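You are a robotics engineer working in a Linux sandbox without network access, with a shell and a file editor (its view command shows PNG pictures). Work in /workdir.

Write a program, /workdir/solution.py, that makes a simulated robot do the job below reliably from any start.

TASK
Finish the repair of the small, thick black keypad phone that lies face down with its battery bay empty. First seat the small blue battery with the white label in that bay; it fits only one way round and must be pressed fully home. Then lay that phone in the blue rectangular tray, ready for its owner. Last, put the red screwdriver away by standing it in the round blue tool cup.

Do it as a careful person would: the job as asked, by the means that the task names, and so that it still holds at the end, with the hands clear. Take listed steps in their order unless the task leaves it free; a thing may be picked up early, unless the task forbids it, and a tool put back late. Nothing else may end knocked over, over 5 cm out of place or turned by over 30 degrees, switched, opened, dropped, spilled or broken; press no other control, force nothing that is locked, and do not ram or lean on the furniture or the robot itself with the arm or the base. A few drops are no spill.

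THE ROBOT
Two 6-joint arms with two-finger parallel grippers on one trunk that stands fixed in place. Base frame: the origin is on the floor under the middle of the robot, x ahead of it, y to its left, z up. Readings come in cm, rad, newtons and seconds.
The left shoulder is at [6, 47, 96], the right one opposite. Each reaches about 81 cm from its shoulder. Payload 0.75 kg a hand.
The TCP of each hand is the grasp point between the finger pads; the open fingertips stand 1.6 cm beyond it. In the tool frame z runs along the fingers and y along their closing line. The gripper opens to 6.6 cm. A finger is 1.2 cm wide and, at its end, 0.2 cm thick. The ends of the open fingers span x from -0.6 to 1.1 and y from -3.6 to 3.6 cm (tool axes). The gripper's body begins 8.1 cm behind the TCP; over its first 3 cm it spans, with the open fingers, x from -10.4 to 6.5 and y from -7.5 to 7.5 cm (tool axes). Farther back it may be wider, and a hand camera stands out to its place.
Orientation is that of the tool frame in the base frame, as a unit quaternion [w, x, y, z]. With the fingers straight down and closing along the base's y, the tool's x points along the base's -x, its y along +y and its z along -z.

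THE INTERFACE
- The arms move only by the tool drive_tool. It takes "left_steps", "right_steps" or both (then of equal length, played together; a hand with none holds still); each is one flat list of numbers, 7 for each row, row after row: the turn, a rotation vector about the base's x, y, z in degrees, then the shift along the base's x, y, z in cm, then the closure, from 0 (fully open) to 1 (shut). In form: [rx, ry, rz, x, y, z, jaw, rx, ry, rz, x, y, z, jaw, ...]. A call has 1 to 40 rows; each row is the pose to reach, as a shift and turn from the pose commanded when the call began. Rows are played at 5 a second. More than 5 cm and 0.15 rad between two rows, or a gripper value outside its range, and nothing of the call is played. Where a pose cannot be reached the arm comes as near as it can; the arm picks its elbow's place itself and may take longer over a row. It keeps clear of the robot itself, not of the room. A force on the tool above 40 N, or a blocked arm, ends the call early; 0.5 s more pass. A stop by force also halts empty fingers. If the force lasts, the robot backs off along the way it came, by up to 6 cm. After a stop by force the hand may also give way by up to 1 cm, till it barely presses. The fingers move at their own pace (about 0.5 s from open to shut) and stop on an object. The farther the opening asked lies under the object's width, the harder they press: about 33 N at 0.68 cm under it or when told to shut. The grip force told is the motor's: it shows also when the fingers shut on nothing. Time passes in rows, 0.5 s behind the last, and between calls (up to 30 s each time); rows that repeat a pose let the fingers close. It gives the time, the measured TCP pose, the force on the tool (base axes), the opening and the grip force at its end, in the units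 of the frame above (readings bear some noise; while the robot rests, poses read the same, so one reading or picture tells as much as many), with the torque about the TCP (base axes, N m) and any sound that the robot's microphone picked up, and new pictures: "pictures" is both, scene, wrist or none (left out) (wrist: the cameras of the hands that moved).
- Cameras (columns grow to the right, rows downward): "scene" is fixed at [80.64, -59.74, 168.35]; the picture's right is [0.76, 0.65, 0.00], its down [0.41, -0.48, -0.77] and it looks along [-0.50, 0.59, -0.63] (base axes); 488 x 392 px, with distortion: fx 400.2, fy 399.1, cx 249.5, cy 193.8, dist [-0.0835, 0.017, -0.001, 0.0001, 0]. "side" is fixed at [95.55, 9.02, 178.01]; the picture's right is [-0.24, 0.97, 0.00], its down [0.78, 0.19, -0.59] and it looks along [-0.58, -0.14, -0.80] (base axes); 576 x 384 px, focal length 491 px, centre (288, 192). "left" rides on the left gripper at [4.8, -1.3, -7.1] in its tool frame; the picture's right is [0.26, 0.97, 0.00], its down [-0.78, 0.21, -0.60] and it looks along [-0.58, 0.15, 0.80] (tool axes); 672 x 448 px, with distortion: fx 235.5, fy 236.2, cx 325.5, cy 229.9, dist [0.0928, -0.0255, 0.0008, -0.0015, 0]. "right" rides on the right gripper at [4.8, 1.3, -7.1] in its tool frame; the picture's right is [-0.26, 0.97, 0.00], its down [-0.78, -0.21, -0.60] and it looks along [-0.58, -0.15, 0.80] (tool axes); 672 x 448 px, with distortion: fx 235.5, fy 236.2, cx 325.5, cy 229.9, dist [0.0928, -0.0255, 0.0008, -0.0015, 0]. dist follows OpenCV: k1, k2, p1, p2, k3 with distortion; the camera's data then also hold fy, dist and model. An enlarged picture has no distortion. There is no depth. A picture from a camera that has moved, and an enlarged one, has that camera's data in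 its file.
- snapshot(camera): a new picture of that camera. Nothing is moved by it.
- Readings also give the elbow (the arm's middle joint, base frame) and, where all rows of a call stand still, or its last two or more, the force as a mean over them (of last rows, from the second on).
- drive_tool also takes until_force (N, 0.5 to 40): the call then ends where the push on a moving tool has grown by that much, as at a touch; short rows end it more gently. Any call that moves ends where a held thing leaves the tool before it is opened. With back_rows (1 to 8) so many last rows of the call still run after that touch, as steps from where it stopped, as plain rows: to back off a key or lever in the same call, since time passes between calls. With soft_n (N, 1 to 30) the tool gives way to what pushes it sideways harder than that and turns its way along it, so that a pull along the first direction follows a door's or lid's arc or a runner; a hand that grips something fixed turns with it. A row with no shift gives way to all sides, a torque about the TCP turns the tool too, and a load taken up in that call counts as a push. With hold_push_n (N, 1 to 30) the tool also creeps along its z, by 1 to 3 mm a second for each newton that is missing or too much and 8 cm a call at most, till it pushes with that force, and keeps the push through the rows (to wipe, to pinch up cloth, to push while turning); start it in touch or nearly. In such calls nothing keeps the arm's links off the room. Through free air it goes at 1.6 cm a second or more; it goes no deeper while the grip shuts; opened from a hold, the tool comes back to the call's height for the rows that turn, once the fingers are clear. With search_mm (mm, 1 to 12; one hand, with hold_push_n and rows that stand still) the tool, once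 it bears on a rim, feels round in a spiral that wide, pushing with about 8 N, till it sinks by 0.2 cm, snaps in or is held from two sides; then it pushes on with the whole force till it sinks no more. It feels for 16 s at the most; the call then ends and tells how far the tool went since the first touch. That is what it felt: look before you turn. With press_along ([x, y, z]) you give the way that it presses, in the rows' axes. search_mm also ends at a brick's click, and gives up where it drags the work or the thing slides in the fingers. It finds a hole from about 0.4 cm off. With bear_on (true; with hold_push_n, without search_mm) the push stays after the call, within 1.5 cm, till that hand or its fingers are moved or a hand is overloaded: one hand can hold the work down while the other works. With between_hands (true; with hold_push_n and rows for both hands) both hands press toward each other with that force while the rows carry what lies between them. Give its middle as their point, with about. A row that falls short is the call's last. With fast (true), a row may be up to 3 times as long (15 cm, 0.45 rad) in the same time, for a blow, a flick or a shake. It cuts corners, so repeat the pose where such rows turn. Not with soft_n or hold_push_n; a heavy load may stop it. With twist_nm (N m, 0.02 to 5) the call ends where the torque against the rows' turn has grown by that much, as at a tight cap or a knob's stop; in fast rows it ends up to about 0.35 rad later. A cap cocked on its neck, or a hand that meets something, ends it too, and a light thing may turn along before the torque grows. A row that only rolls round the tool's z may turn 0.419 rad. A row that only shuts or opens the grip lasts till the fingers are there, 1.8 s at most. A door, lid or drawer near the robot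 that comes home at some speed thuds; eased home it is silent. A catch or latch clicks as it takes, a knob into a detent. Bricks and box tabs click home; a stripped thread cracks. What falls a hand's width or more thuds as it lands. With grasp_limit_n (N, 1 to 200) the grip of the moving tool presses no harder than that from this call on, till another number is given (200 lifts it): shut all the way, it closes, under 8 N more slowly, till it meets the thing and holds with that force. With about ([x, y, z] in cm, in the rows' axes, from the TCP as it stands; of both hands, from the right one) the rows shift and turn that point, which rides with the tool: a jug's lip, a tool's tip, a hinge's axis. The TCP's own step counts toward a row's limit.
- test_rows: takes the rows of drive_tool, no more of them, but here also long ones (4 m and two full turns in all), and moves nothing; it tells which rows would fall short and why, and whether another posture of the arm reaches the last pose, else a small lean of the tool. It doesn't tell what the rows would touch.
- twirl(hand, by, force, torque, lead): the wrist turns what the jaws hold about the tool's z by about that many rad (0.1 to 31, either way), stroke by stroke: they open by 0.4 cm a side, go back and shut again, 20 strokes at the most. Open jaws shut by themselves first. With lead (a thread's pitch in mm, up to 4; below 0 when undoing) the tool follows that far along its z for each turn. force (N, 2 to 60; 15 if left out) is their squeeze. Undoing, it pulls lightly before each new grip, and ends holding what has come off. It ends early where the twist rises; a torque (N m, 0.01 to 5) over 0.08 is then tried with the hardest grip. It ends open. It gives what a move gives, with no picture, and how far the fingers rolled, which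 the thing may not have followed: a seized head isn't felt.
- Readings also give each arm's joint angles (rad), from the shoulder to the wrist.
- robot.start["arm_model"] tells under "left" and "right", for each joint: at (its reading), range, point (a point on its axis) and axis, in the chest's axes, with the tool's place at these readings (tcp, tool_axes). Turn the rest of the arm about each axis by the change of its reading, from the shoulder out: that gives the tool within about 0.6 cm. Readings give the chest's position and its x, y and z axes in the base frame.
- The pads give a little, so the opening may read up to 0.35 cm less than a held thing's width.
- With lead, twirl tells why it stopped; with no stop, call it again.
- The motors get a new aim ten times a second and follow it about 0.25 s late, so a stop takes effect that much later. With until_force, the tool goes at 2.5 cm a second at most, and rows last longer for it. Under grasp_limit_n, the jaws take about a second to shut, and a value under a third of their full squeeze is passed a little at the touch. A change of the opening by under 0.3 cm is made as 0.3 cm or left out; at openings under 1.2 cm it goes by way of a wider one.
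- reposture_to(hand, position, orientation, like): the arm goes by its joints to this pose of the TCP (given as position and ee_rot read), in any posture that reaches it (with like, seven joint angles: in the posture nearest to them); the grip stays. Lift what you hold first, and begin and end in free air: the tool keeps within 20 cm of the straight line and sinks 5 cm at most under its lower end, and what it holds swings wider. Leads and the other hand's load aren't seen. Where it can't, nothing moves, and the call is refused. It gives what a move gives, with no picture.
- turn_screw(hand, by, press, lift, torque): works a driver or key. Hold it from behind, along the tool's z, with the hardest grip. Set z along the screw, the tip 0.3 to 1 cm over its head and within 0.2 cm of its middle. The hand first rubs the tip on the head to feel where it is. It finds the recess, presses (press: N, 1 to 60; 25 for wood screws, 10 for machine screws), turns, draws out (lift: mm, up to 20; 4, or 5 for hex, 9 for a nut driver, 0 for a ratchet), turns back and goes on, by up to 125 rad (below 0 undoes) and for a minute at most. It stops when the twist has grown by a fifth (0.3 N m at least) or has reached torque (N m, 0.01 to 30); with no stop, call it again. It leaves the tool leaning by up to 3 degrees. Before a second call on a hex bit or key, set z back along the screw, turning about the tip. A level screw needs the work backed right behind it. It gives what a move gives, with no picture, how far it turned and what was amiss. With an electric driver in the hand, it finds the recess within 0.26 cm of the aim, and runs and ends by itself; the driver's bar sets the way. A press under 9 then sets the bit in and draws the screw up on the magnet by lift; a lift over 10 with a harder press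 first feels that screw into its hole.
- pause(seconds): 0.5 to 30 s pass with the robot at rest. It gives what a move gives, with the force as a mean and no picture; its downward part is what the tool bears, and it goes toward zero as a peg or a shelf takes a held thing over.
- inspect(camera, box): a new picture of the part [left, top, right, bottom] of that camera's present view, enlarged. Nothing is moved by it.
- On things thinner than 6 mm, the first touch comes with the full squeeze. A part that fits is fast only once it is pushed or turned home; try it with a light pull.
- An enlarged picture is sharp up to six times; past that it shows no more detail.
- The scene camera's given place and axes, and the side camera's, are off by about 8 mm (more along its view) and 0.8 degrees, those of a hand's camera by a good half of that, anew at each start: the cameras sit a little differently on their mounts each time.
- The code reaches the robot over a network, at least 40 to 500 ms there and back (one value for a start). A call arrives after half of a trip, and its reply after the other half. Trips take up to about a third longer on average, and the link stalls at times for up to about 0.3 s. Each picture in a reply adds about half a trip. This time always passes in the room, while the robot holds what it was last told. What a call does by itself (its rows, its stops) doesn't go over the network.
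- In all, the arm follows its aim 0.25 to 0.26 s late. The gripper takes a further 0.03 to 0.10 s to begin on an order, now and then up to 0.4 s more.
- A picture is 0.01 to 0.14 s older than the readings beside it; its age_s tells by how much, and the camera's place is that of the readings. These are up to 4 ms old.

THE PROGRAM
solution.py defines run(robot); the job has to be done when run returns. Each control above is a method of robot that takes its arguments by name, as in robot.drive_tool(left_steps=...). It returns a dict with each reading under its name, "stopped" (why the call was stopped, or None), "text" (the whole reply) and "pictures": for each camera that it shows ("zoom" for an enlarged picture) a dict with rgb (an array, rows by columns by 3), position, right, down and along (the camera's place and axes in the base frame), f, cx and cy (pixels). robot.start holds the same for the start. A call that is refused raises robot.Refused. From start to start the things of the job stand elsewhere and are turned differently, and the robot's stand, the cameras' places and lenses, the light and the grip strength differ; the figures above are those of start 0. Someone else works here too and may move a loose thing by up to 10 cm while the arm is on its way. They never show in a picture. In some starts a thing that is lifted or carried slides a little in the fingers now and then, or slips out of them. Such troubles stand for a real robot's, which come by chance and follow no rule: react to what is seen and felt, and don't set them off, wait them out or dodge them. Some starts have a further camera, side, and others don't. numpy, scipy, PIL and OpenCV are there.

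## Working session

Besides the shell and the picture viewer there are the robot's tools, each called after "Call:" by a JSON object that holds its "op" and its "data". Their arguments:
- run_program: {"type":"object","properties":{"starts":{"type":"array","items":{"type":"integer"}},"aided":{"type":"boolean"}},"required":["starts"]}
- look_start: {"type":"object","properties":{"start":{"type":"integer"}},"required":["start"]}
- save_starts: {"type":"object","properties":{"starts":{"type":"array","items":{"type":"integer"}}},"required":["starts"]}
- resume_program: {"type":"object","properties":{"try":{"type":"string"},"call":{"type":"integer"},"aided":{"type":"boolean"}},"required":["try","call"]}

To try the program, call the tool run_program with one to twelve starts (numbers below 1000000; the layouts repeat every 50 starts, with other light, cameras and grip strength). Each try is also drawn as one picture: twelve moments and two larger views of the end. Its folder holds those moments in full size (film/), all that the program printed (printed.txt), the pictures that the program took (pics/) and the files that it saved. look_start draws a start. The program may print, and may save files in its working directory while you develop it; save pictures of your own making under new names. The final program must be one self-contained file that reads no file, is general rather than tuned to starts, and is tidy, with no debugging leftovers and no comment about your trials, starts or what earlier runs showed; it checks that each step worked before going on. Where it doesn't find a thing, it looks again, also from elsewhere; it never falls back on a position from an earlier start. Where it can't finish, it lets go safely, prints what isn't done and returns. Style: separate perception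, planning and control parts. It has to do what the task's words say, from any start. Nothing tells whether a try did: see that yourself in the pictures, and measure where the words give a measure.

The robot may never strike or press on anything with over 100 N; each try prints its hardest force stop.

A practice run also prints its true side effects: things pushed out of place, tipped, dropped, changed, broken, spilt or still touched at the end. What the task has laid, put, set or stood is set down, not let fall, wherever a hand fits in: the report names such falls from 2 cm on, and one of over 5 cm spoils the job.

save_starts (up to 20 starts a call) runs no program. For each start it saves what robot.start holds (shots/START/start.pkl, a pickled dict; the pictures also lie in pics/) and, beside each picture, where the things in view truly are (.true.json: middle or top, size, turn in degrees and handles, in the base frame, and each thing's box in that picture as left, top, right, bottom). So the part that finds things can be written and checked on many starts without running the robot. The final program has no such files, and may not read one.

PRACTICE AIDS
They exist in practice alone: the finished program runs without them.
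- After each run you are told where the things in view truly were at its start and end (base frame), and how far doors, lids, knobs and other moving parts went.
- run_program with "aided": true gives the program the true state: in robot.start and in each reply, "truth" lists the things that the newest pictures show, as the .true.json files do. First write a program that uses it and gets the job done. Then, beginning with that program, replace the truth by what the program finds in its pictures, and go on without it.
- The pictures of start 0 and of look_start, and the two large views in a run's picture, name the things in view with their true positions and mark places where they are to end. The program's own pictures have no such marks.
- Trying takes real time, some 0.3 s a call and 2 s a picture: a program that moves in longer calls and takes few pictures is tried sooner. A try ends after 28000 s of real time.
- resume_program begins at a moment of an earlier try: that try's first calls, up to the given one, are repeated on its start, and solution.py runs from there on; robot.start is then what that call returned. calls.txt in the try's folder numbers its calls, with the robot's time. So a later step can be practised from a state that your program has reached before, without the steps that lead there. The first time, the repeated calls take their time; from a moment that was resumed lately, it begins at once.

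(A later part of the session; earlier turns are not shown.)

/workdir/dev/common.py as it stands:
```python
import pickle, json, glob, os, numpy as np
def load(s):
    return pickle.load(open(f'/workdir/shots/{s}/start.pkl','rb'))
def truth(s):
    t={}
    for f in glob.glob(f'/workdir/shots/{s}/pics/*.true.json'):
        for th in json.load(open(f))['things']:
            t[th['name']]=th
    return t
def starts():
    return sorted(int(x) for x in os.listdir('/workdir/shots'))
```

```bash
cd /workdir/dev; python3 -c "
from common import *
for s in starts():
    t=truth(s); d=load(s)
    o=f'{s:2d} '+('S' if 'side' in d['pictures'] else '-')
    for n in ['keypad phone','blue battery','blue parts tray','red screwdriver','blue tool cup']:
        if n in t: o+=' | %5.1f %5.1f %4.0f'%(t[n]['centre'][0],t[n]['centre'][1],t[n]['yaw'])
        else: o+=' |       none      '
    o+=' '+str(np.round(d['pictures']['scene']['position']).astype(int))+str(d['pictures']['scene']['rgb'].shape[:2])+str(d['pictures']['left']['rgb'].shape[:2])+ ' %.0f'%d['pictures']['left']['f']+' %.1f'%t['keypad phone']['foot_top_z'][0]
    print(o)
import cv2
ims=[]
for s in range(12):
    im=load(s)['pictures']['scene']['rgb']
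    im=cv2.resize(im,(488,392)); cv2.putText(im,str(s),(5,20),0,0.7,(255,255,0),2); ims.append(im)
m=np.vstack([np.hstack(ims[i*4:i*4+4]) for i in range(3)])
cv2.imwrite('m.png',m[:,:,::-1])
"
```

```text
 0 S |  35.6  -0.6  -27 |  44.0 -13.0  -90 |  42.2  27.0 -168 |  50.7  13.3  -97 |  63.6  13.1   93 [ 81 -60 168](392, 488)(448, 672) 236 90.0
 1 S |  42.2 -19.6   91 |  49.0 -33.0  -90 |  42.1   5.9  -30 |  43.9  -9.8   73 |  66.1  -7.5  -90 [112  -9 163](392, 488)(448, 672) 236 90.0
 2 S |  36.6  -8.8  -88 |  44.0 -23.0  -90 |  33.0  19.2 -167 |  40.7   4.7   36 |  54.2  10.3   50 [ 85  23 163](392, 488)(448, 672) 236 90.0
 3 S |  35.3  -1.0    8 |  44.0 -13.0  -90 |  34.9  29.6  -36 |  32.3   8.8  -93 |  54.1  18.9  -80 [ 80  46 170](392, 488)(448, 672) 236 90.0
 4 S |  30.7  -8.0  -39 |  44.0 -18.0  -90 |  32.2  16.8   83 |  49.1   7.2  122 |  61.1   7.5  -90 [ 78  27 170](392, 488)(448, 672) 236 90.0
 5 S |  32.6  -3.9  -38 |  44.0 -18.0  -90 |  36.9  24.8 -129 |  47.0   7.0 -168 |  64.3   8.4  -86 [ 75 -74 156](392, 488)(448, 672) 236 90.0
 6 S |  48.4   3.0    2 |       none       |  37.8  19.6  157 |  37.3   7.8  110 |  66.1  12.5  -90 [102  -4 173](392, 488)(448, 672) 236 90.0
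 7 S |  37.0  -6.8 -124 |  44.0 -18.0  -90 |  31.9  16.0   64 |  45.8   7.6 -164 |  53.8  12.2   17 [ 34 -69 174](392, 488)(448, 672) 236 90.0
 8 S |  34.3  -3.2 -123 |  44.0 -18.0  -90 |  36.2  23.6  -30 |  50.3   7.6 -101 |  61.1   7.5  -90 [ 74 -47 154](392, 488)(448, 672) 236 90.0
 9 S |  41.2  -3.2  -15 |  49.0 -18.0  -90 |  39.4  24.7 -164 |  49.3   9.8    3 |  58.0  14.6   45 [ 89 -81 196](392, 488)(448, 672) 236 90.0
10 S |  38.2 -12.7 -131 |  49.0 -18.0  -90 |  34.8  22.5  -30 |  42.0   0.3  164 |  58.2   8.5  -96 [ 70 -47 154](392, 488)(448, 672) 236 90.0
11 S |  32.0  -6.4 -127 |  44.0 -18.0  -90 |  39.6  23.4  -20 |  38.2   4.3  105 |  53.6  12.3  -38 [ 87  21 161](392, 488)(448, 672) 236 90.0
12 S |  39.2 -17.9   -9 |  49.0 -23.0  -90 |  44.4  23.2   74 |  46.0  -0.7   98 |  58.3   5.2  142 [ 83  34 167](392, 488)(448, 672) 236 90.0
13 S |  45.4  -4.4  101 |  49.0 -18.0  -90 |  43.5  28.8    5 |  45.6  18.6   88 |  64.3   8.3  -91 [ 76 -26 176](392, 488)(448, 672) 236 90.0
14 S |  40.8  -5.5  101 |  44.0 -18.0  -90 |  32.9  17.1   52 |  44.2   3.3  -93 |  61.1   7.5  -90 [ 70 -41 164](392, 488)(448, 672) 236 90.0
15 S |  30.8  -2.7 -160 |  44.0 -18.0  -90 |  39.9  25.7  -51 |  44.5   7.0  113 |  61.1   7.5  -90 [ 98   5 172](392, 488)(448, 672) 236 90.0
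16 S |  31.8  -6.1  -39 |  44.0 -18.0  -90 |  38.2  16.6 -165 |  39.7   5.1  -96 |  53.6  10.0   93 [ 96 -62 173](392, 488)(448, 672) 236 90.0
17 S |  42.9  -2.1   54 |  44.0 -18.0  -90 |  34.8  25.0 -151 |  38.9   7.1   73 |  61.1   7.5  -90 [ 92   2 167](392, 488)(448, 672) 236 90.0
18 S |  40.9  -4.7 -114 |  44.0 -18.0  -90 |  31.5  22.2   28 |  47.8  15.7  -72 |  61.1   7.5  -90 [101   1 170](392, 488)(448, 672) 236 90.0
19 S |  33.8  -7.5   31 |  44.0 -18.0  -90 |  32.0  17.6  177 |  42.6  19.6  -16 |  61.1   7.5  -90 [ 75 -46 178](392, 488)(448, 672) 236 90.0
20 S |  33.1  -6.3   43 |  44.0 -18.0  -90 |  38.2  31.6  148 |  32.5   5.8  118 |  54.0   8.2    0 [ 57 -53 155](392, 488)(448, 672) 236 90.0
21 S |  36.2 -11.6 -145 |  49.0 -18.0  -90 |  38.3  18.7  -80 |  43.1   6.3  128 |  66.1   7.5  -90 [ 91  35 160](392, 488)(448, 672) 236 90.0
22 S |  45.1  -8.4  158 |  49.0 -23.0  -90 |  37.1  17.4  -42 |  46.2   3.6   62 |  64.2   3.6    2 [135 -20 165](392, 488)(448, 672) 236 90.0
23 S |  37.1   2.4    6 |  44.0 -13.0  -90 |  33.0  30.8 -115 |  50.1  11.6  -74 |  53.9  20.6  -84 [111 -26 154](392, 488)(448, 672) 236 90.0
24 S |  41.6  -7.1 -172 |  44.0 -18.0  -90 |  39.5  29.0  -82 |  31.8   2.9   49 |  52.6  10.0 -178 [ 96  -4 153](392, 488)(448, 672) 236 90.0
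25 S |  35.5 -10.8  107 |  44.0 -28.0  -90 |  32.3  10.0   68 |  44.2   3.0  167 |  54.2   3.1  161 [ -9  59 167](392, 488)(448, 672) 236 90.0
26 S |  37.6  -8.3  -49 |  44.0 -18.0  -90 |  43.0  24.2 -162 |  40.4   5.8  -70 |  61.1   7.5  -90 [105  -9 148](392, 488)(448, 672) 236 90.0
27 S |  40.1   5.9   89 |       none       |  36.8  24.1  -17 |  41.1  12.1   96 |  57.7  17.5    4 [ 96 -17 176](392, 488)(448, 672) 236 90.0
28 S |  29.9  -4.5 -112 |  44.0 -18.0  -90 |  45.7  14.3   95 |  31.1   9.0   25 |  59.6   8.1   88 [ 78 -62 162](392, 488)(448, 672) 236 90.0
29 S |  36.4   0.3 -116 |  44.0 -13.0  -90 |  43.9  33.6 -178 |  48.7  20.4  135 |  61.1  12.5  -90 [ 91 -26 182](392, 488)(448, 672) 236 90.0
30 S |  34.3  -6.7  -87 |  44.0 -18.0  -90 |  37.9  24.4   78 |  46.7   9.6  144 |  61.1   7.5  -90 [ 74 -39 161](392, 488)(448, 672) 236 90.0
31 S |  35.6  -0.1   66 |  49.0 -18.0  -90 |  42.1  15.4  178 |  54.2   7.2  -83 |  66.1   7.5  -90 [102  17 155](392, 488)(448, 672) 236 90.0
32 S |  43.0  -4.7  -41 |  49.0 -18.0  -90 |  48.6  15.5   -9 |  39.6  15.5  -10 |  60.3  11.3  100 [  8 -63 168](392, 488)(448, 672) 236 90.0
33 S |  34.9  -9.6  -74 |  44.0 -23.0  -90 |  32.4  18.9 -109 |  38.8  -0.5   73 |  54.1  12.7   -2 [ 52 -61 150](392, 488)(448, 672) 236 90.0
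34 S |  39.7   2.1  -54 |  44.0 -13.0  -90 |  31.1  21.5  175 |  41.1  18.7   30 |  61.1  12.5  -90 [121 -71 172](392, 488)(448, 672) 236 90.0
35 S |  37.9 -14.3 -113 |  49.0 -23.0  -90 |  41.8  16.9  175 |  49.1  -0.5  -58 |  59.2  11.3  150 [-10  61 157](392, 488)(448, 672) 236 90.0
36 S |  45.5  -7.5   38 |  49.0 -18.0  -90 |  48.8  24.6   -1 |  37.5   5.8  -16 |  66.1   7.5  -90 [ 98 -20 155](392, 488)(448, 672) 236 90.0
37 S |  36.0  -6.9 -140 |  49.0 -18.0  -90 |  43.4  25.8  103 |  55.7   9.6   16 |  66.1   7.5  -90 [ 91  38 160](392, 488)(448, 672) 236 90.0
38 S |  35.4   0.5  165 |  44.0 -13.0  -90 |  34.3  22.9 -137 |  44.9   7.6   -4 |  61.1  12.5  -90 [102 -45 159](392, 488)(448, 672) 236 90.0
39 S |  41.6  -3.8  -17 |  44.0 -18.0  -90 |  28.8  10.9  165 |  47.4  11.0  176 |  61.1   7.5  -90 [ 35 -73 171](392, 488)(448, 672) 236 90.0
40 S |  47.9   0.8   61 |  49.0 -18.0  -90 |  40.4  22.4  -38 |  54.3  16.3  -18 |  67.4   7.9    5 [ 89 -33 182](392, 488)(448, 672) 236 90.0
41 S |  30.7 -11.8 -142 |  44.0 -18.0  -90 |  38.4  28.2  124 |  35.5   6.2   17 |  63.3   8.2  -83 [ 66  61 164](392, 488)(448, 672) 236 90.0
42 S |  36.5 -10.2  -74 |  44.0 -28.0  -90 |  31.1   8.2   95 |  45.2   2.3   32 |  54.9  -0.6 -179 [ 79  60 163](392, 488)(448, 672) 236 90.0
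43 S |  38.3  -7.5   46 |  49.0 -18.0  -90 |  44.3  29.5   71 |  40.2   6.0  165 |  66.1   7.5  -90 [101  35 153](392, 488)(448, 672) 236 90.0
44 S |  38.3  -0.1   79 |  44.0 -18.0  -90 |  39.1  27.0 -150 |  40.2  13.7   98 |  54.9   9.5   15 [ 66 -61 174](392, 488)(448, 672) 236 90.0
45 S |  29.6  -9.5 -105 |  44.0 -23.0  -90 |  28.4  14.7  175 |  45.8   6.1    2 |  53.3   8.5 -160 [ 86 -23 158](392, 488)(448, 672) 236 90.0
46 S |  31.7   2.4 -128 |  44.0 -13.0  -90 |  35.3  32.1   76 |  33.3  12.4 -112 |  61.1  12.5  -90 [ 52 -73 169](392, 488)(448, 672) 236 90.0
47 S |  46.9   4.4  140 |       none       |  38.9  23.3  -88 |  36.4  11.4  152 |  59.0  19.2  162 [ 89  -3 181](392, 488)(448, 672) 236 90.0
48 S |  35.2 -10.5   89 |  44.0 -18.0  -90 |  35.7  27.0  158 |  48.2   6.0 -172 |  59.0   7.6    2 [ 85  43 161](392, 488)(448, 672) 236 90.0
49 S |  41.6 -11.5  110 |  44.0 -28.0  -90 |  41.5  22.0  123 |  36.9  -1.8  -87 |  53.8   1.3   -7 [101   9 165](392, 488)(448, 672) 236 90.0
```

View /workdir/dev/m.png

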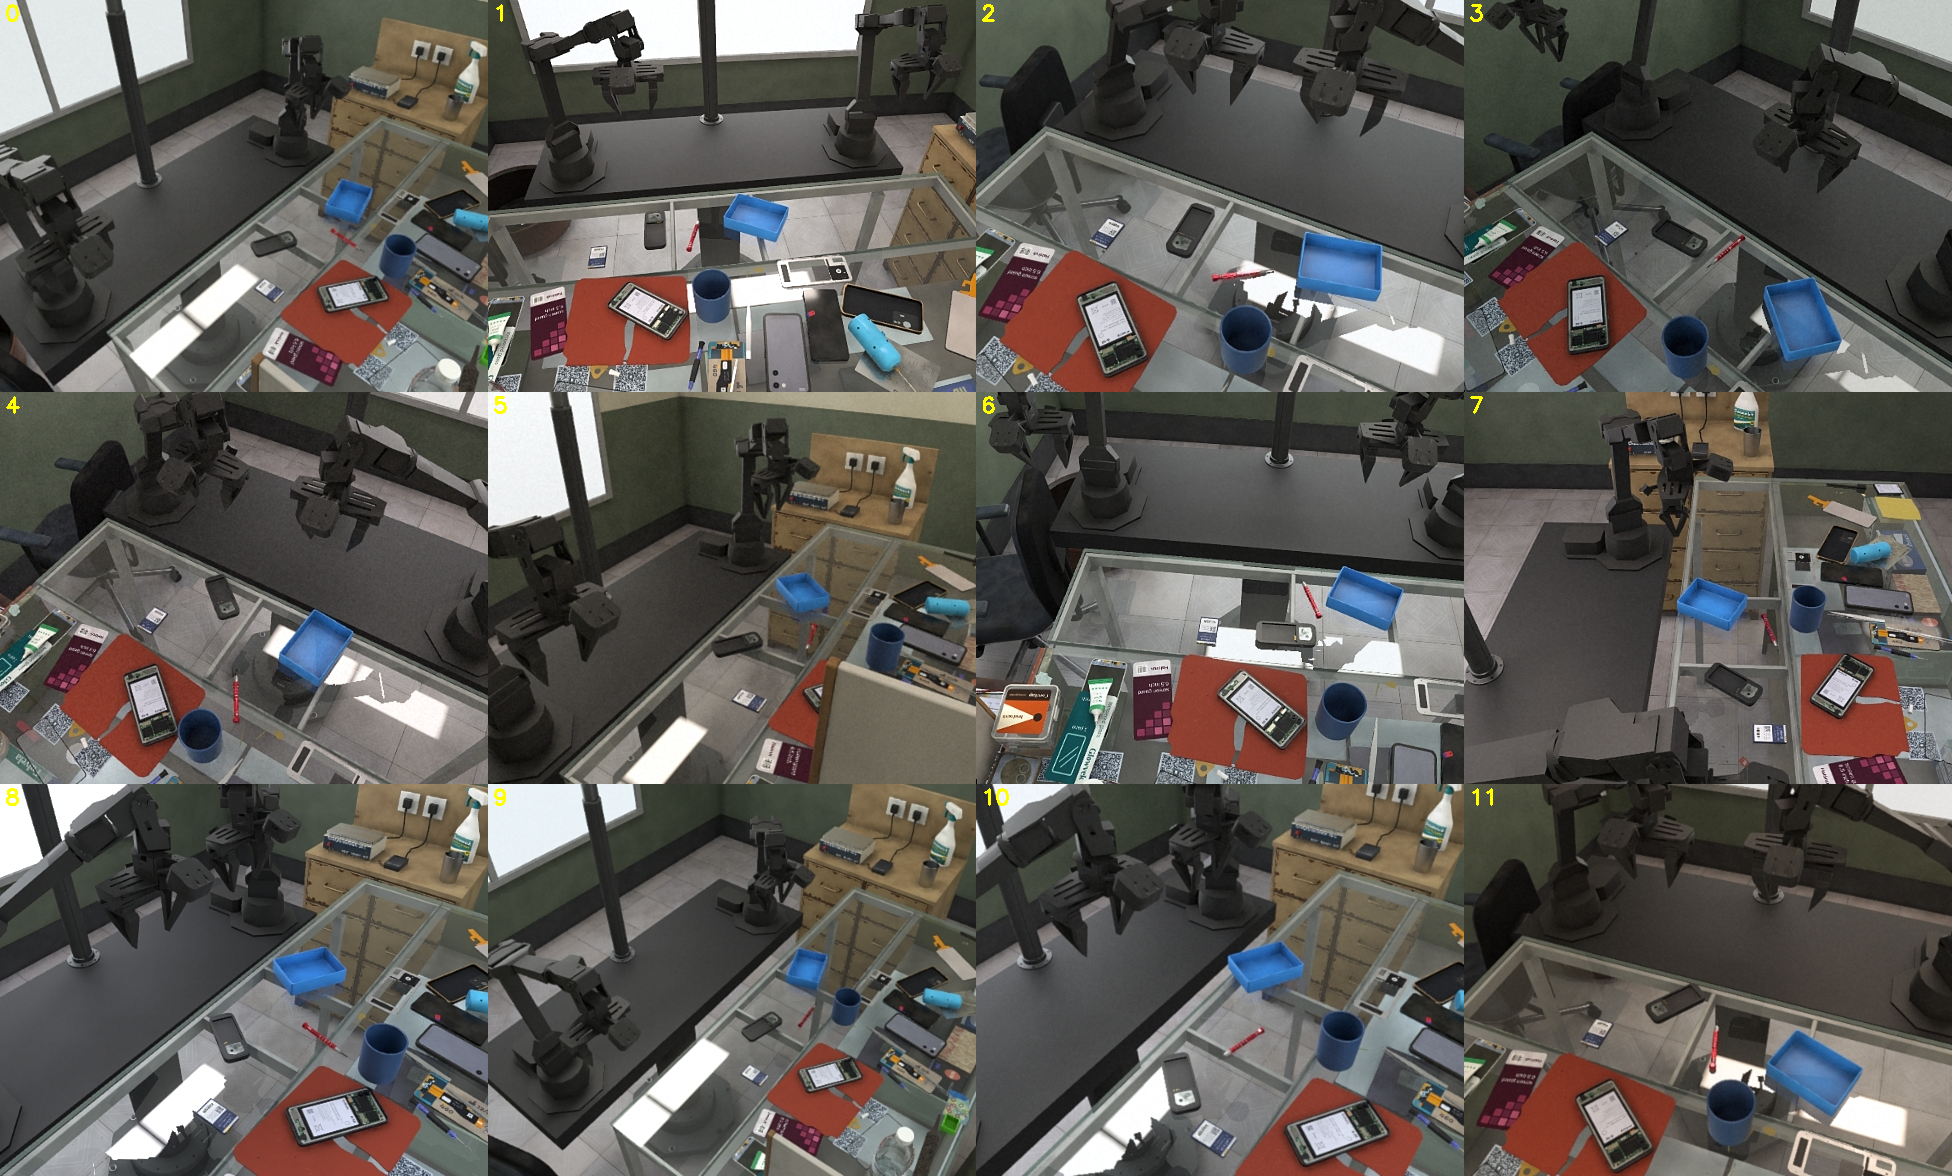

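```bash
cd /workdir; cat > dev/base0.py <<'E'
import numpy as np, cv2, pickle, os, sys, time
from scipy.spatial.transform import Rotation as Rot

def quat_R(q): return Rot.from_quat([q[1],q[2],q[3],q[0]]).as_matrix()
def down(yaw_deg, pitch_deg=0):
    return (Rot.from_euler('z',yaw_deg,degrees=True)*Rot.from_euler('y',180+pitch_deg,degrees=True)).as_matrix()
class Bot:
    def __init__(s,robot):
        s.r=robot; s.last=robot.start; s.log=[]; s.jaw={'left':0,'right':0}
        s.truth={}
        s.note(robot.start,'start')
    def note(s,rep,tag):
        if 'left_position' in rep: s.last=rep
        for t in rep.get('truth',[]) or []: s.truth[t['name']]=t
        s.log.append((tag,{k:v for k,v in rep.items()}))
        return rep
    def pose(s,h): return np.array(s.last[h+'_position'],float), quat_R(s.last[h+'_ee_rot'])
    def rel(s,h,dp,rv=(0,0,0),jaw=None,step=3.0,hold=0,tag='',**kw):
        dp=np.array(dp,float); rv=np.array(rv,float)
        if jaw is not None: s.jaw[h]=jaw
        n=int(max(1,np.ceil(np.linalg.norm(dp)/step),np.ceil(np.linalg.norm(rv)/7.5)))
        rows=[]
        for k in list(range(1,n+1))+[n]*hold: rows+=list(rv*k/n)+list(dp*k/n)+[s.jaw[h]]
        rep=s.note(s.r.drive_tool(**{h+'_steps':[float(x) for x in rows]},**kw),tag)
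        print(tag,h,'t',rep['clock'],np.round(dp,2),'->',rep[h+'_position'],'F',rep[h+'_wrist_force'],'open',rep[h+'_opening'],rep[h+'_grasp_force'],rep['stopped'])
        return rep
    def go(s,h,p,R,**kw):
        p0,R0=s.pose(h)
        return s.rel(h,np.array(p)-p0,Rot.from_matrix(R@R0.T).as_rotvec(degrees=True),**kw)
    def snap(s,c,tag=''): return s.note(s.r.snapshot(camera=c),tag)
    def zoom(s,c,box,tag=''): return s.note(s.r.inspect(camera=c,box=[int(b) for b in box]),tag)
    def save(s): pickle.dump(s.log,open('log.pkl','wb'))
def proj(pic,P):
    d=np.array(P)-pic['position']; x=d@pic['right']/(d@pic['along']); y=d@pic['down']/(d@pic['along'])
    k=pic.get('dist',[0]*5); r2=x*x+y*y; g=1+k[0]*r2+k[1]*r2*r2
    return np.array([pic['cx']+pic['f']*x*g,pic['cy']+pic['f']*y*g])
E
cat dev/base0.py > solution.py; cat >> solution.py <<'E'
def run(robot):
    print(os.getcwd(), sys.version, os.path.exists('/workdir/dev'), os.cpu_count())
    print(robot.start.keys()); print(dir(robot))
    b=Bot(robot)
    T=b.truth
    def look(h,name,yaw,z,back,half):
        c=np.array(T[name]['centre'])
        R=down(yaw)
        p=c+R[:,0]*back; p[2]=90+z
        b.go(h,[p[0],p[1],max(p[2],102)],R)
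        b.go(h,p,R); b.go(h,p,R)
        rep=b.snap(h,name); pic=rep['pictures'][h]
        u=proj(pic,c)
        rep=b.zoom(h,[max(0,u[0]-half),max(0,u[1]-half),min(672,u[0]+half),min(448,u[1]+half)],name+' zoom')
        print(rep['text']); print({k:(v if k!='rgb' else v.shape) for k,v in rep['pictures']['zoom'].items()})
        b.rel(h,[0,0,8])
    look('right','blue battery',0,6,-3,90)
    look('right','keypad phone',63,6,-3,160)
    print(b.last['text'])
    b.go('right',[30,-30,112],down(0))
    look('left','red screwdriver',-7,6,-3,140)
    b.save()
E
```

```text
(no output)
```

Call:
{"op": "run_program", "data": {"starts": [0], "aided": true}}

```text
start 0: the program ran to its end; ended at 24 s after 19 calls; force stops 0; side effects: none; picture: runs/004_start0/film.png
truly, at the start (base frame, cm): keypad phone middle [35.6, -0.6, 90.7], turned -27.0 degrees; blue parts tray middle [42.2, 27.0, 91.7], turned -168.0 degrees; red screwdriver middle [50.7, 13.3, 90.5], turned -97.0 degrees; blue tool cup middle [63.6, 13.1, 94.3], turned 93.0 degrees; swivel cap middle [44.9, 14.0, 90.6], turned to -0.0 degrees (shut 0.0, open 360.0); silver middle frame middle [54.6, 36.2, 90.3], turned -2.0 degrees; torch box lid middle [67.6, -41.6, 95.3], turned to -0.0 degrees (shut 0.0, open 105.0); old screen middle [61.1, -31.5, 90.1], turned -91.0 degrees; white glue tube middle [62.0, -31.1, 91.4], turned -78.0 degrees; head torch middle [67.5, -41.8, 92.3], turned -84.0 degrees; blue battery middle [44.0, -13.0, 90.3], turned -90.0 degrees
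truly, at the end (base frame, cm): keypad phone middle [35.6, -0.6, 90.7], turned -27.0 degrees; blue parts tray middle [42.2, 27.0, 91.7], turned -168.0 degrees; red screwdriver middle [50.7, 13.3, 90.5], turned -97.0 degrees; blue tool cup middle [63.6, 13.1, 94.3], turned 93.0 degrees; swivel cap middle [44.9, 14.0, 90.6], turned to -0.0 degrees (shut 0.0, open 360.0); tweezers leg middle [66.7, 19.1, 90.4], turned to 3.0 degrees (shut 0.0, open 3.0); opened phone middle [59.9, -1.1, 90.8], turned -36.0 degrees; phone battery middle [59.2, -2.1, 90.7], turned -36.0 degrees; straight tweezers middle [66.4, 19.1, 90.1], turned -99.0 degrees; swivel cap middle [69.4, 9.4, 90.6], turned to 0.0 degrees (shut 0.0, open 360.0); red work mat top [61.3, -12.3, 90.3], turned -90.0 degrees; silver middle frame middle [54.6, 36.2, 90.3], turned -2.0 degrees; red peel tab middle [65.7, 32.2, 90.9], turned -161.0 degrees; black screwdriver middle [75.4, 7.5, 90.6], turned -108.0 degrees; grey phone middle [73.0, 25.2, 90.5], turned -98.0 degrees; replacement screen middle [76.6, 13.5, 90.1], turned -97.0 degrees
truly, parts that move: swivel cap turns from 0 (shut) to 360 (open) degrees: -0 at the start, -0 to -0 on the way, -0 at the end; torch box lid turns from 0 (shut) to 105 (open) degrees: -0 at the start, -0 to -0 on the way, -0 at the end; power button slides from 0 (shut) to 1 (open) mm: -0 at the start, -0 to -0 on the way, -0 at the end; left board screw turns from 0 (shut) to 1080 (open) degrees: 0 at the start, 0 to 0 on the way, 0 at the end; swivel cap turns from 0 (shut) to 360 (open) degrees: -0 at the start, -0 to -0 on the way, -0 at the end; swivel cap turns from 0 (shut) to 360 (open) degrees: 0 at the start, 0 to 0 on the way, 0 at the end; tweezers leg turns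 from 0 (shut) to 3 (open) degrees: 3 at the start, 3 to 3 on the way, 3 at the end
4]), 'f': 620.5, 'cx': 377.4, 'cy': 514.8, 'age_s': 0.02, 'rgb': (448, 672, 3)}
 right t 7.7 [0. 0. 8.] -> [46.84, -12.91, 103.91] F [-20.4, -16.6, -9.6] open 6.6 0.2 None
 right t 9.4 [-9.88 14.98 -1.91] -> [43.69, -8.21, 103.2] F [-5.4, -6.1, 0.9] open 6.6 0.1 None
 right t 11.1 [-6.73 10.28 -7.2 ] -> [38.34, -0.58, 97.72] F [-3.9, -5.5, 0.6] open 6.6 0.1 None
 right t 12.1 [-1.38  2.65 -1.72] -> [37.88, -0.17, 97.49] F [-0.6, -2.0, 3.4] open 6.6 0.1 None
1.68 times; it has an f, cx and cy of its own
{'position': array([ 34.18,  -3.55, 104.53]), 'right': array([-0.6474,  0.7622,  0.0102]), 'down': array([0.6164, 0.5157, 0.5951]), 'along': array([ 0.4483,  0.3915, -0.8036]), 'f': 394.6, 'cx': 302.3, 'cy': 362.9, 'age_s': 0.036, 'rgb': (448, 672, 3)}
 right t 13.8 [0. 0. 8.] -> [37.86, -0.16, 97.06] F [1.1, 2.0, 1.5] open 6.6 0.1 None
clock: 13.8
left_position: [28.73, 20.84, 117.22]
left_ee_rot: [-0.004, 0.0, 1.0, 0.003]
left_wrist_force: [0.0, 0.5, -0.3]
left_torque: [-0.05, -0.04, 0.01]
left_opening: 6.6
left_grasp_force: 0.0
left_joint angles: [0.855, 0.04, 0.0, 1.14, 0.0, 1.974, 0.855]
left_elbow: [10.7, 41.62, 125.7]
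right_position: [37.86, -0.16, 97.06]
right_ee_rot: [-0.006, -0.463, 0.886, 0.003]
right_wrist_force: [1.1, 2.0, 1.5]
right_torque: [-0.22, 0.29, 0.02]
right_opening: 6.6
right_grasp_force: 0.1
right_joint angles: [0.97, 1.009, 0.0, 0.22, 0.012, 1.922, 0.01]
right_elbow: [22.1, -23.49, 106.99]
right hand out of reach, approached as far as the arm can: row 1 (row 1: the arm is stretched; short by 2.4 cm and 0.0 rad)
right joints allow a turn about the tool's z of: [2.967, -2.967]
chest position: [-0.0, 0.0, 95.99]
chest axes: [[1.0, 0.0, 0.0], [0.0, 1.0, 0.0], [0.0, 0.0, 1.0]]
 right t 17.1 [ -7.86 -29.84  14.94] -> [30.24, -29.19, 112.3] F [10.2, 8.9, 7.0] open 6.6 0.0 None
 left t 19.7 [ 24.95  -7.91 -15.22] -> [48.44, 14.97, 104.89] F [-8.1, 4.5, -1.3] open 6.6 0.0 None
 left t 20.9 [ 5.24 -2.04 -8.89] -> [49.36, 14.51, 102.86] F [-6.3, 3.1, 1.8] open 6.6 0.3 None
 left t 21.8 [ 4.32 -1.58 -6.86] -> [50.1, 14.13, 101.42] F [-1.6, 1.2, 3.0] open 6.6 0.2 None
1.68 times; it has an f, cx and cy of its own
{'position': array([ 45.22,  13.53, 108.39]), 'right': array([-0.1468,  0.9891, -0.0019]), 'down': array([0.7925, 0.1189, 0.5981]), 'along': array([ 0.5919,  0.0864, -0.8014]), 'f': 395.8, 'cx': 357.9, 'cy': 359.5, 'age_s': 0.035, 'rgb': (448, 672, 3)}
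 left t 23.6 [0. 0. 8.] -> [50.13, 14.13, 101.3] F [1.2, -1.9, 1.7] open 6.6 0.1 None
```

```bash
cd /workdir; ls runs/004_start0 runs/004_start0/*/; head -c 2500 runs/004_start0/printed.txt; cat runs/004_start0/calls.txt | cut -c1-200 | head -8
```

```text
runs/004_start0:
calls.txt
film
film.png
log.pkl
pics
printed.txt
solution.py

runs/004_start0/film/:
00_0s.png
01_0s.png
02_6s.png
03_6s.png
04_11s.png
05_11s.png
06_17s.png
07_17s.png
08_22s.png
09_22s.png
10_24s.png
11_24s.png

runs/004_start0/pics/:
000_left.json
000_left.png
000_right.json
000_right.png
000_scene.json
000_scene.png
000_side.json
000_side.png
005_right.json
005_right.png
006_zoom.json
006_zoom.png
012_right.json
012_right.png
013_zoom.json
013_zoom.png
020_left.json
020_left.png
022_zoom.json
022_zoom.png
/workdir/runs/004_start0 3.13.15 (main, Aug  5 2026, 12:25:43) [GCC 15.3.0] True 2
dict_keys(['stopped', 'text', 'clock', 'left_position', 'left_ee_rot', 'left_wrist_force', 'left_torque', 'left_opening', 'left_grasp_force', 'left_joint angles', 'left_elbow', 'right_position', 'right_ee_rot', 'right_wrist_force', 'right_torque', 'right_opening', 'right_grasp_force', 'right_joint angles', 'right_elbow', 'chest position', 'chest axes', 'truth', 'pictures', 'arm_model'])
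['Refused', '__class__', '__delattr__', '__dict__', '__dir__', '__doc__', '__eq__', '__firstlineno__', '__format__', '__ge__', '__getattr__', '__getattribute__', '__getstate__', '__gt__', '__hash__', '__init__', '__init_subclass__', '__le__', '__lt__', '__module__', '__ne__', '__new__', '__reduce__', '__reduce_ex__', '__repr__', '__setattr__', '__sizeof__', '__static_attributes__', '__str__', '__subclasshook__', '__weakref__', '_answer', '_n', 'start']
 right t 3.5 [ 16.95  34.   -13.82] -> [46.77, -13.31, 101.74] F [-20.0, -17.1, -9.1] open 6.6 0.0 None
 right t 4.7 [ 0.23  0.31 -5.74] -> [47.24, -12.73, 95.91] F [6.3, 3.4, 5.4] open 6.6 0.1 None
 right t 5.6 [-0.24 -0.27  0.09] -> [46.89, -12.83, 94.59] F [18.0, 15.2, 3.9] open 6.6 0.0 None
2.63 times; it has an f, cx and cy of its own
{'position': array([ 42.23, -11.61, 101.68]), 'right': array([ 0.2563,  0.9664, -0.0184]), 'down': array([ 0.7852, -0.1971,  0.587 ]), 'along': array([ 0.5637, -0.165 , -0.8094]), 'f': 620.5, 'cx': 377.4, 'cy': 514.8, 'age_s': 0.02, 'rgb': (448, 672, 3)}
 right t 7.7 [0. 0. 8.] -> [46.84, -12.91, 103.91] F [-20.4, -16.6, -9.6] open 6.6 0.2 None
 right t 9.4 [-9.88 14.98 -1.91] -> [43.69, -8.21, 103.2] F [-5.4, -6.1, 0.9] open 6.6 0.1 None
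 right t 11.1 [-6.73 10.28 -7.2 ] -> [38.34, -0.58, 97.72] F [-3.9, -5.5, 0.6] open 6.6 0.1 None
 right t 12.1 [-1.38  2.65 -1.72] -> [37.88, -0.17, 97.49] F [-0.6, -2.0, 3.4] open 6.6 0.1 None
1.68 times; it has an f, cx and cy of its own
{'position': array([ 34.18,  -3.55, 104.53]), 'right': array([-0.6474,  0.7622,  0.0102]), 'down': array([0.6164, 0.5157, 0.5951]), 'along': array([ 0.4483,  0.3915, -0.8036]), 'f': 394.6, 'cx': 302.3, 'cy': 362.9, 'age_s': 0.036, 'rgb': (448, 672, 3)}
 right t 13.8 [0. 0. 8.] -> [37.86, -0.16, 97.06] F [1.1, 2.0, 1.5] open 6.6 0.1 None
clock: 13.8
left_position: [28.73, 20.84, 117.22]
left_ee_rot: [-0.004, 0.0, 1.0, 0.003]
left_wrist_force: [0.0, 0.5, -0.3]
left_torque: [-0.05, -0.04, 0.01]
left_opening: 6.6
left_grasp_force: 0.0
left_joi1 3.5 s drive_tool
2 4.7 s drive_tool
3 5.6 s drive_tool
4 5.8 s snapshot
5 6.2 s inspect
6 7.7 s drive_tool
7 9.4 s drive_tool
8 11.1 s drive_tool
```

View /workdir/runs/004_start0/pics/006_zoom.png

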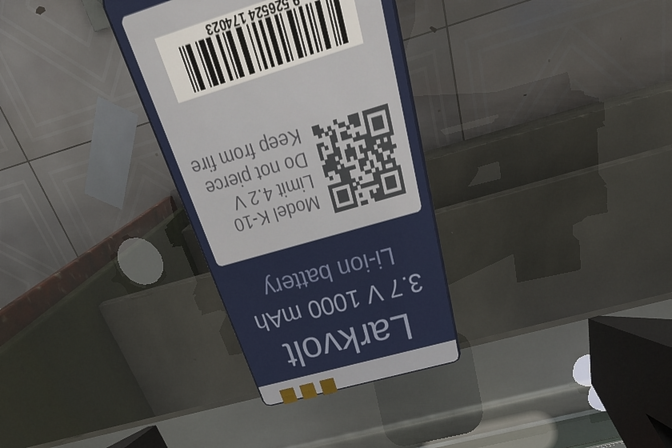

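View /workdir/runs/004_start0/pics/013_zoom.png

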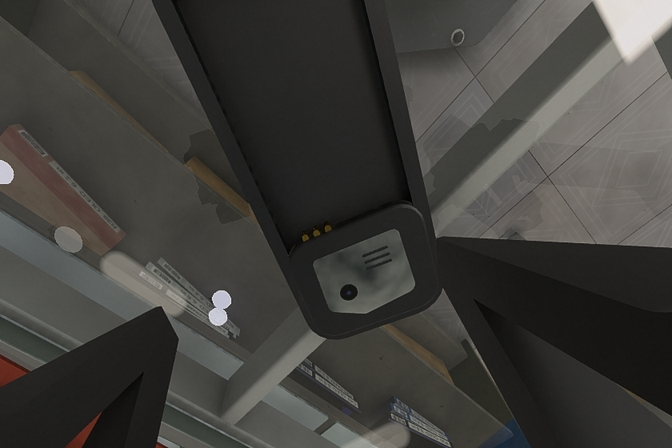

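View /workdir/runs/004_start0/pics/022_zoom.png

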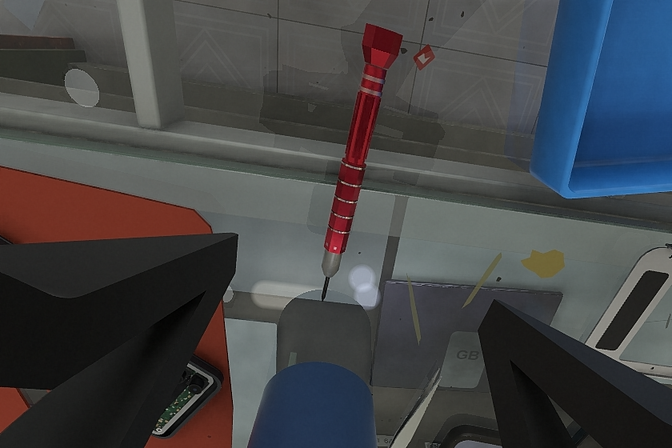

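View /workdir/runs/004_start0/pics/005_right.png

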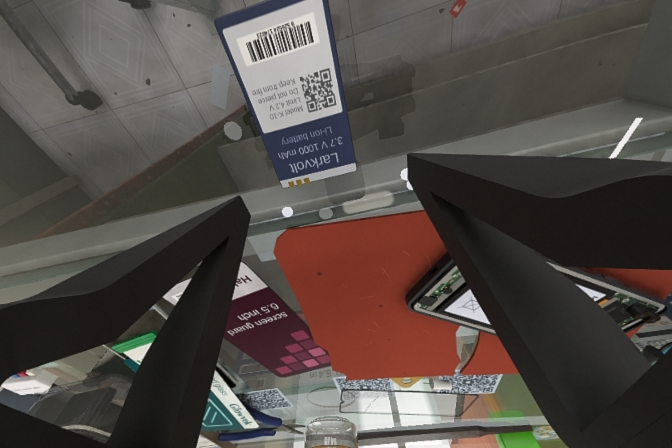

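```bash
cd /workdir; cat dev/base0.py > solution.py; cat >> solution.py <<'E'
def run(robot):
    b=Bot(robot)
    T=b.truth
    h='right'
    def look(name,yaw,z,back,pitch=0,zooms=()):
        c=np.array(T[name]['centre'])
        R=down(yaw,pitch)
        p=c+down(yaw)[:,0]*back; p[2]=90+z
        b.go(h,[p[0],p[1],max(p[2],99)],R)
        b.go(h,p,R)
        rep=b.snap(h,name); pic=rep['pictures'][h]
        a=np.radians(T[name]['yaw']); ex=np.array([np.cos(a),np.sin(a),0]); ey=np.array([-np.sin(a),np.cos(a),0])
        for (lx,ly,half) in zooms:
            u=proj(pic,c+ex*lx+ey*ly+[0,0,0.4])
            rep=b.zoom(h,[max(0,u[0]-1.5*half),max(0,u[1]-half),min(672,u[0]+1.5*half),min(448,u[1]+half)],name+' zoom')
    b.go('left',[25,35,117],down(-20))
    y=T['keypad phone']['yaw']+90
    look('keypad phone',y,7,-2,0,[(0,0,130),(0,2.5,45),(0,-4.5,70)])
    look('keypad phone',y,4,-4,0,[(0,2.5,60)])
    look('keypad phone',y+90,6,-2,0,[(0,0,130),(0,2.5,60),(0,-4.5,60)])
    look('keypad phone',y-90,6,-2,0,[(0,0,130),(0,2.5,60),(0,-4.5,60)])
    look('keypad phone',y-170,6,0,0,[(0,0,130),(0,-4.5,50)])
    look('blue battery',0,5,0,0,[(0,0,100)])
    look('blue battery',90,5,0,0,[(0,0,100)])
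    look('blue battery',150,5,0,0,[(0,0,100)])
    b.save()
E
```

```text
(no output)
```

Call:
{"op": "run_program", "data": {"starts": [4], "aided": true}}

```text
start 4: the program ran to its end; ended at 35 s after 40 calls; force stops 0; side effects: none; picture: runs/005_start4/film.png
truly, at the start (base frame, cm): keypad phone middle [30.7, -8.0, 90.7], turned -39.0 degrees; blue parts tray middle [32.2, 16.8, 91.7], turned 83.0 degrees; red screwdriver middle [49.1, 7.2, 90.5], turned 122.0 degrees; blue tool cup middle [61.1, 7.5, 94.3], turned -90.0 degrees; blue battery middle [44.0, -18.0, 90.3], turned -90.0 degrees; swivel cap middle [54.0, 10.3, 90.6], turned to -0.0 degrees (shut 0.0, open 360.0); phone battery middle [59.2, -7.1, 90.7], turned -36.0 degrees; opened phone middle [59.9, -6.1, 90.8], turned -36.0 degrees; red work mat top [61.3, -17.3, 90.3], turned -90.0 degrees; silver middle frame middle [54.6, 31.2, 90.3], turned -2.0 degrees; plum 6.5 inch screen guard middle [60.0, -26.4, 90.0], turned -77.0 degrees
truly, at the end (base frame, cm): keypad phone middle [30.7, -8.0, 90.7], turned -39.0 degrees; blue parts tray middle [32.2, 16.8, 91.7], turned 83.0 degrees; red screwdriver middle [49.1, 7.2, 90.5], turned 122.0 degrees; blue tool cup middle [61.1, 7.5, 94.3], turned -90.0 degrees; blue battery middle [44.0, -18.0, 90.3], turned -90.0 degrees; power button middle [34.6, -7.3, 90.7], slid to -0.0 (shut 0.0, open 0.1); plum 6.5 inch screen guard middle [60.0, -26.4, 90.0], turned -77.0 degrees; phone battery middle [59.2, -7.1, 90.7], turned -36.0 degrees; red work mat top [61.3, -17.3, 90.3], turned -90.0 degrees; opened phone middle [59.9, -6.1, 90.8], turned -36.0 degrees; white foam sheet middle [58.5, -9.5, 76.6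], turned -90.0 degrees; old screen middle [61.1, -36.5, 90.1], turned -91.0 degrees; white glue tube middle [62.0, -36.2, 91.4], turned -78.0 degrees; yellow pry pick middle [72.1, -15.1, 90.1], turned -93.0 degrees; white glue cap middle [72.8, -11.8, 90.4], turned 155.0 degrees; swivel cap middle [54.0, 10.3, 90.6], turned to -0.0 degrees (shut 0.0, open 360.0)
truly, parts that move: swivel cap turns from 0 (shut) to 360 (open) degrees: -0 at the start, -0 to -0 on the way, -0 at the end; swivel cap turns from 0 (shut) to 360 (open) degrees: -0 at the start, -0 to -0 on the way, -0 at the end; swivel cap turns from 0 (shut) to 360 (open) degrees: 0 at the start, 0 to 0 on the way, 0 at the end; tweezers leg turns from 0 (shut) to 3 (open) degrees: 3 at the start, 3 to 3 on the way, 3 at the end; power button slides from 0 (shut) to 1 (open) mm: -0 at the start, -0 to -0 on the way, -0 at the end
 left t 2.2 [-0.79 21.59 -0.19] -> [25.29, 34.89, 117.25] F [7.9, -5.4, 7.8] open 6.59 0.0 None
 right t 4.3 [  4.73   3.74 -18.09] -> [31.63, -6.78, 99.71] F [1.5, 4.3, 6.7] open 6.59 0.0 None
 right t 5.2 [ 0.33  0.33 -2.71] -> [32.08, -6.5, 96.97] F [2.9, 4.2, 6.7] open 6.59 0.0 None
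 right t 7.3 [1.14 1.61 2.03] -> [33.05, -5.15, 98.33] F [-11.0, -19.2, -6.8] open 6.59 0.1 None
 right t 8.6 [ 0.17  0.26 -4.33] -> [33.48, -4.66, 94.41] F [5.0, 7.5, 5.8] open 6.59 0.1 None
 right t 12.2 [-4.33 -2.08  4.59] -> [29.3, -6.48, 97.51] F [11.7, 19.1, 3.4] open 6.59 0.0 None
 right t 13.2 [-0.15 -0.26 -1.51] -> [29.07, -6.87, 96.08] F [11.4, 17.6, 2.9] open 6.59 0.0 None
 right t 17.6 [ 3.18 -2.39  2.92] -> [30.31, -8.15, 98.1] F [-7.9, -12.3, -7.5] open 6.59 0.1 None
 right t 18.5 [ 1.94 -1.11 -2.1 ] -> [30.35, -8.16, 98.12] F [-6.1, -9.3, -6.3] open 6.59 0.1 None
 right t 20.5 [0.35 0.16 0.88] -> [30.36, -8.1, 98.29] F [-7.7, -11.4, -7.0] open 6.59 0.0 None
 right t 21.4 [ 0.34  0.1  -2.29] -> [30.27, -8.0, 98.32] F [-2.6, -4.5, -1.3] open 6.59 0.1 None
 right t 23.2 [ 13.73 -10.     0.68] -> [30.26, -7.97, 98.34] F [1.5, 0.7, 0.4] open 6.59 0.0 None
 right t 24.1 [ 13.74 -10.03  -3.34] -> [30.23, -7.95, 98.33] F [0.4, 0.5, 1.2] open 6.59 0.0 None
 right t 29.2 [ 13.77 -10.05   0.67] -> [43.83, -17.88, 99.25] F [-17.2, -14.3, -6.6] open 6.59 0.1 None
 right t 30.3 [ 0.17 -0.12 -4.25] -> [44.14, -17.94, 95.07] F [6.9, 5.8, 5.1] open 6.59 0.1 None
 right t 33.4 [-0.14 -0.06  3.93] -> [43.83, -18.05, 97.4] F [-5.2, -2.4, -7.6] open 6.59 0.1 None
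 right t 34.3 [ 0.17  0.05 -2.4 ] -> [44.19, -18.05, 95.22] F [17.6, 13.0, 2.2] open 6.59 0.1 None
```

```bash
cd /workdir; cat > dev/mont.py <<'E'
import sys,cv2,numpy as np,glob
def mont(files,cols,scale=1.0,gamma=1.0,out='/workdir/dev/m.png'):
    ims=[]
    for f in files:
        im=cv2.imread(f) if isinstance(f,str) else f[:,:,::-1].copy()
        if gamma!=1: im=(255*(im/255.)**gamma).astype(np.uint8)
        im=cv2.resize(im,None,fx=scale,fy=scale,interpolation=cv2.INTER_AREA if scale<1 else cv2.INTER_CUBIC)
        if isinstance(f,str): cv2.putText(im,f.split('/')[-1][:-4],(4,14),0,0.5,(0,255,255),1)
        ims.append(im)
    H=max(i.shape[0] for i in ims); W=max(i.shape[1] for i in ims)
    rows=(len(ims)+cols-1)//cols
    m=np.zeros((H*rows,W*cols,3),np.uint8)
    for k,im in enumerate(ims): m[k//cols*H:k//cols*H+im.shape[0],k%cols*W:k%cols*W+im.shape[1]]=im
    cv2.imwrite(out,m)
if __name__=='__main__':
    mont(sys.argv[4:],int(sys.argv[1]),float(sys.argv[2]),float(sys.argv[3]))
E
d=$(ls -d runs/*_start4 | tail -1); ls $d/pics/*zoom.png | wc -l; python3 dev/mont.py 3 1 0.6 $(ls $d/pics/*zoom.png | head -9)
```

```text
15
```

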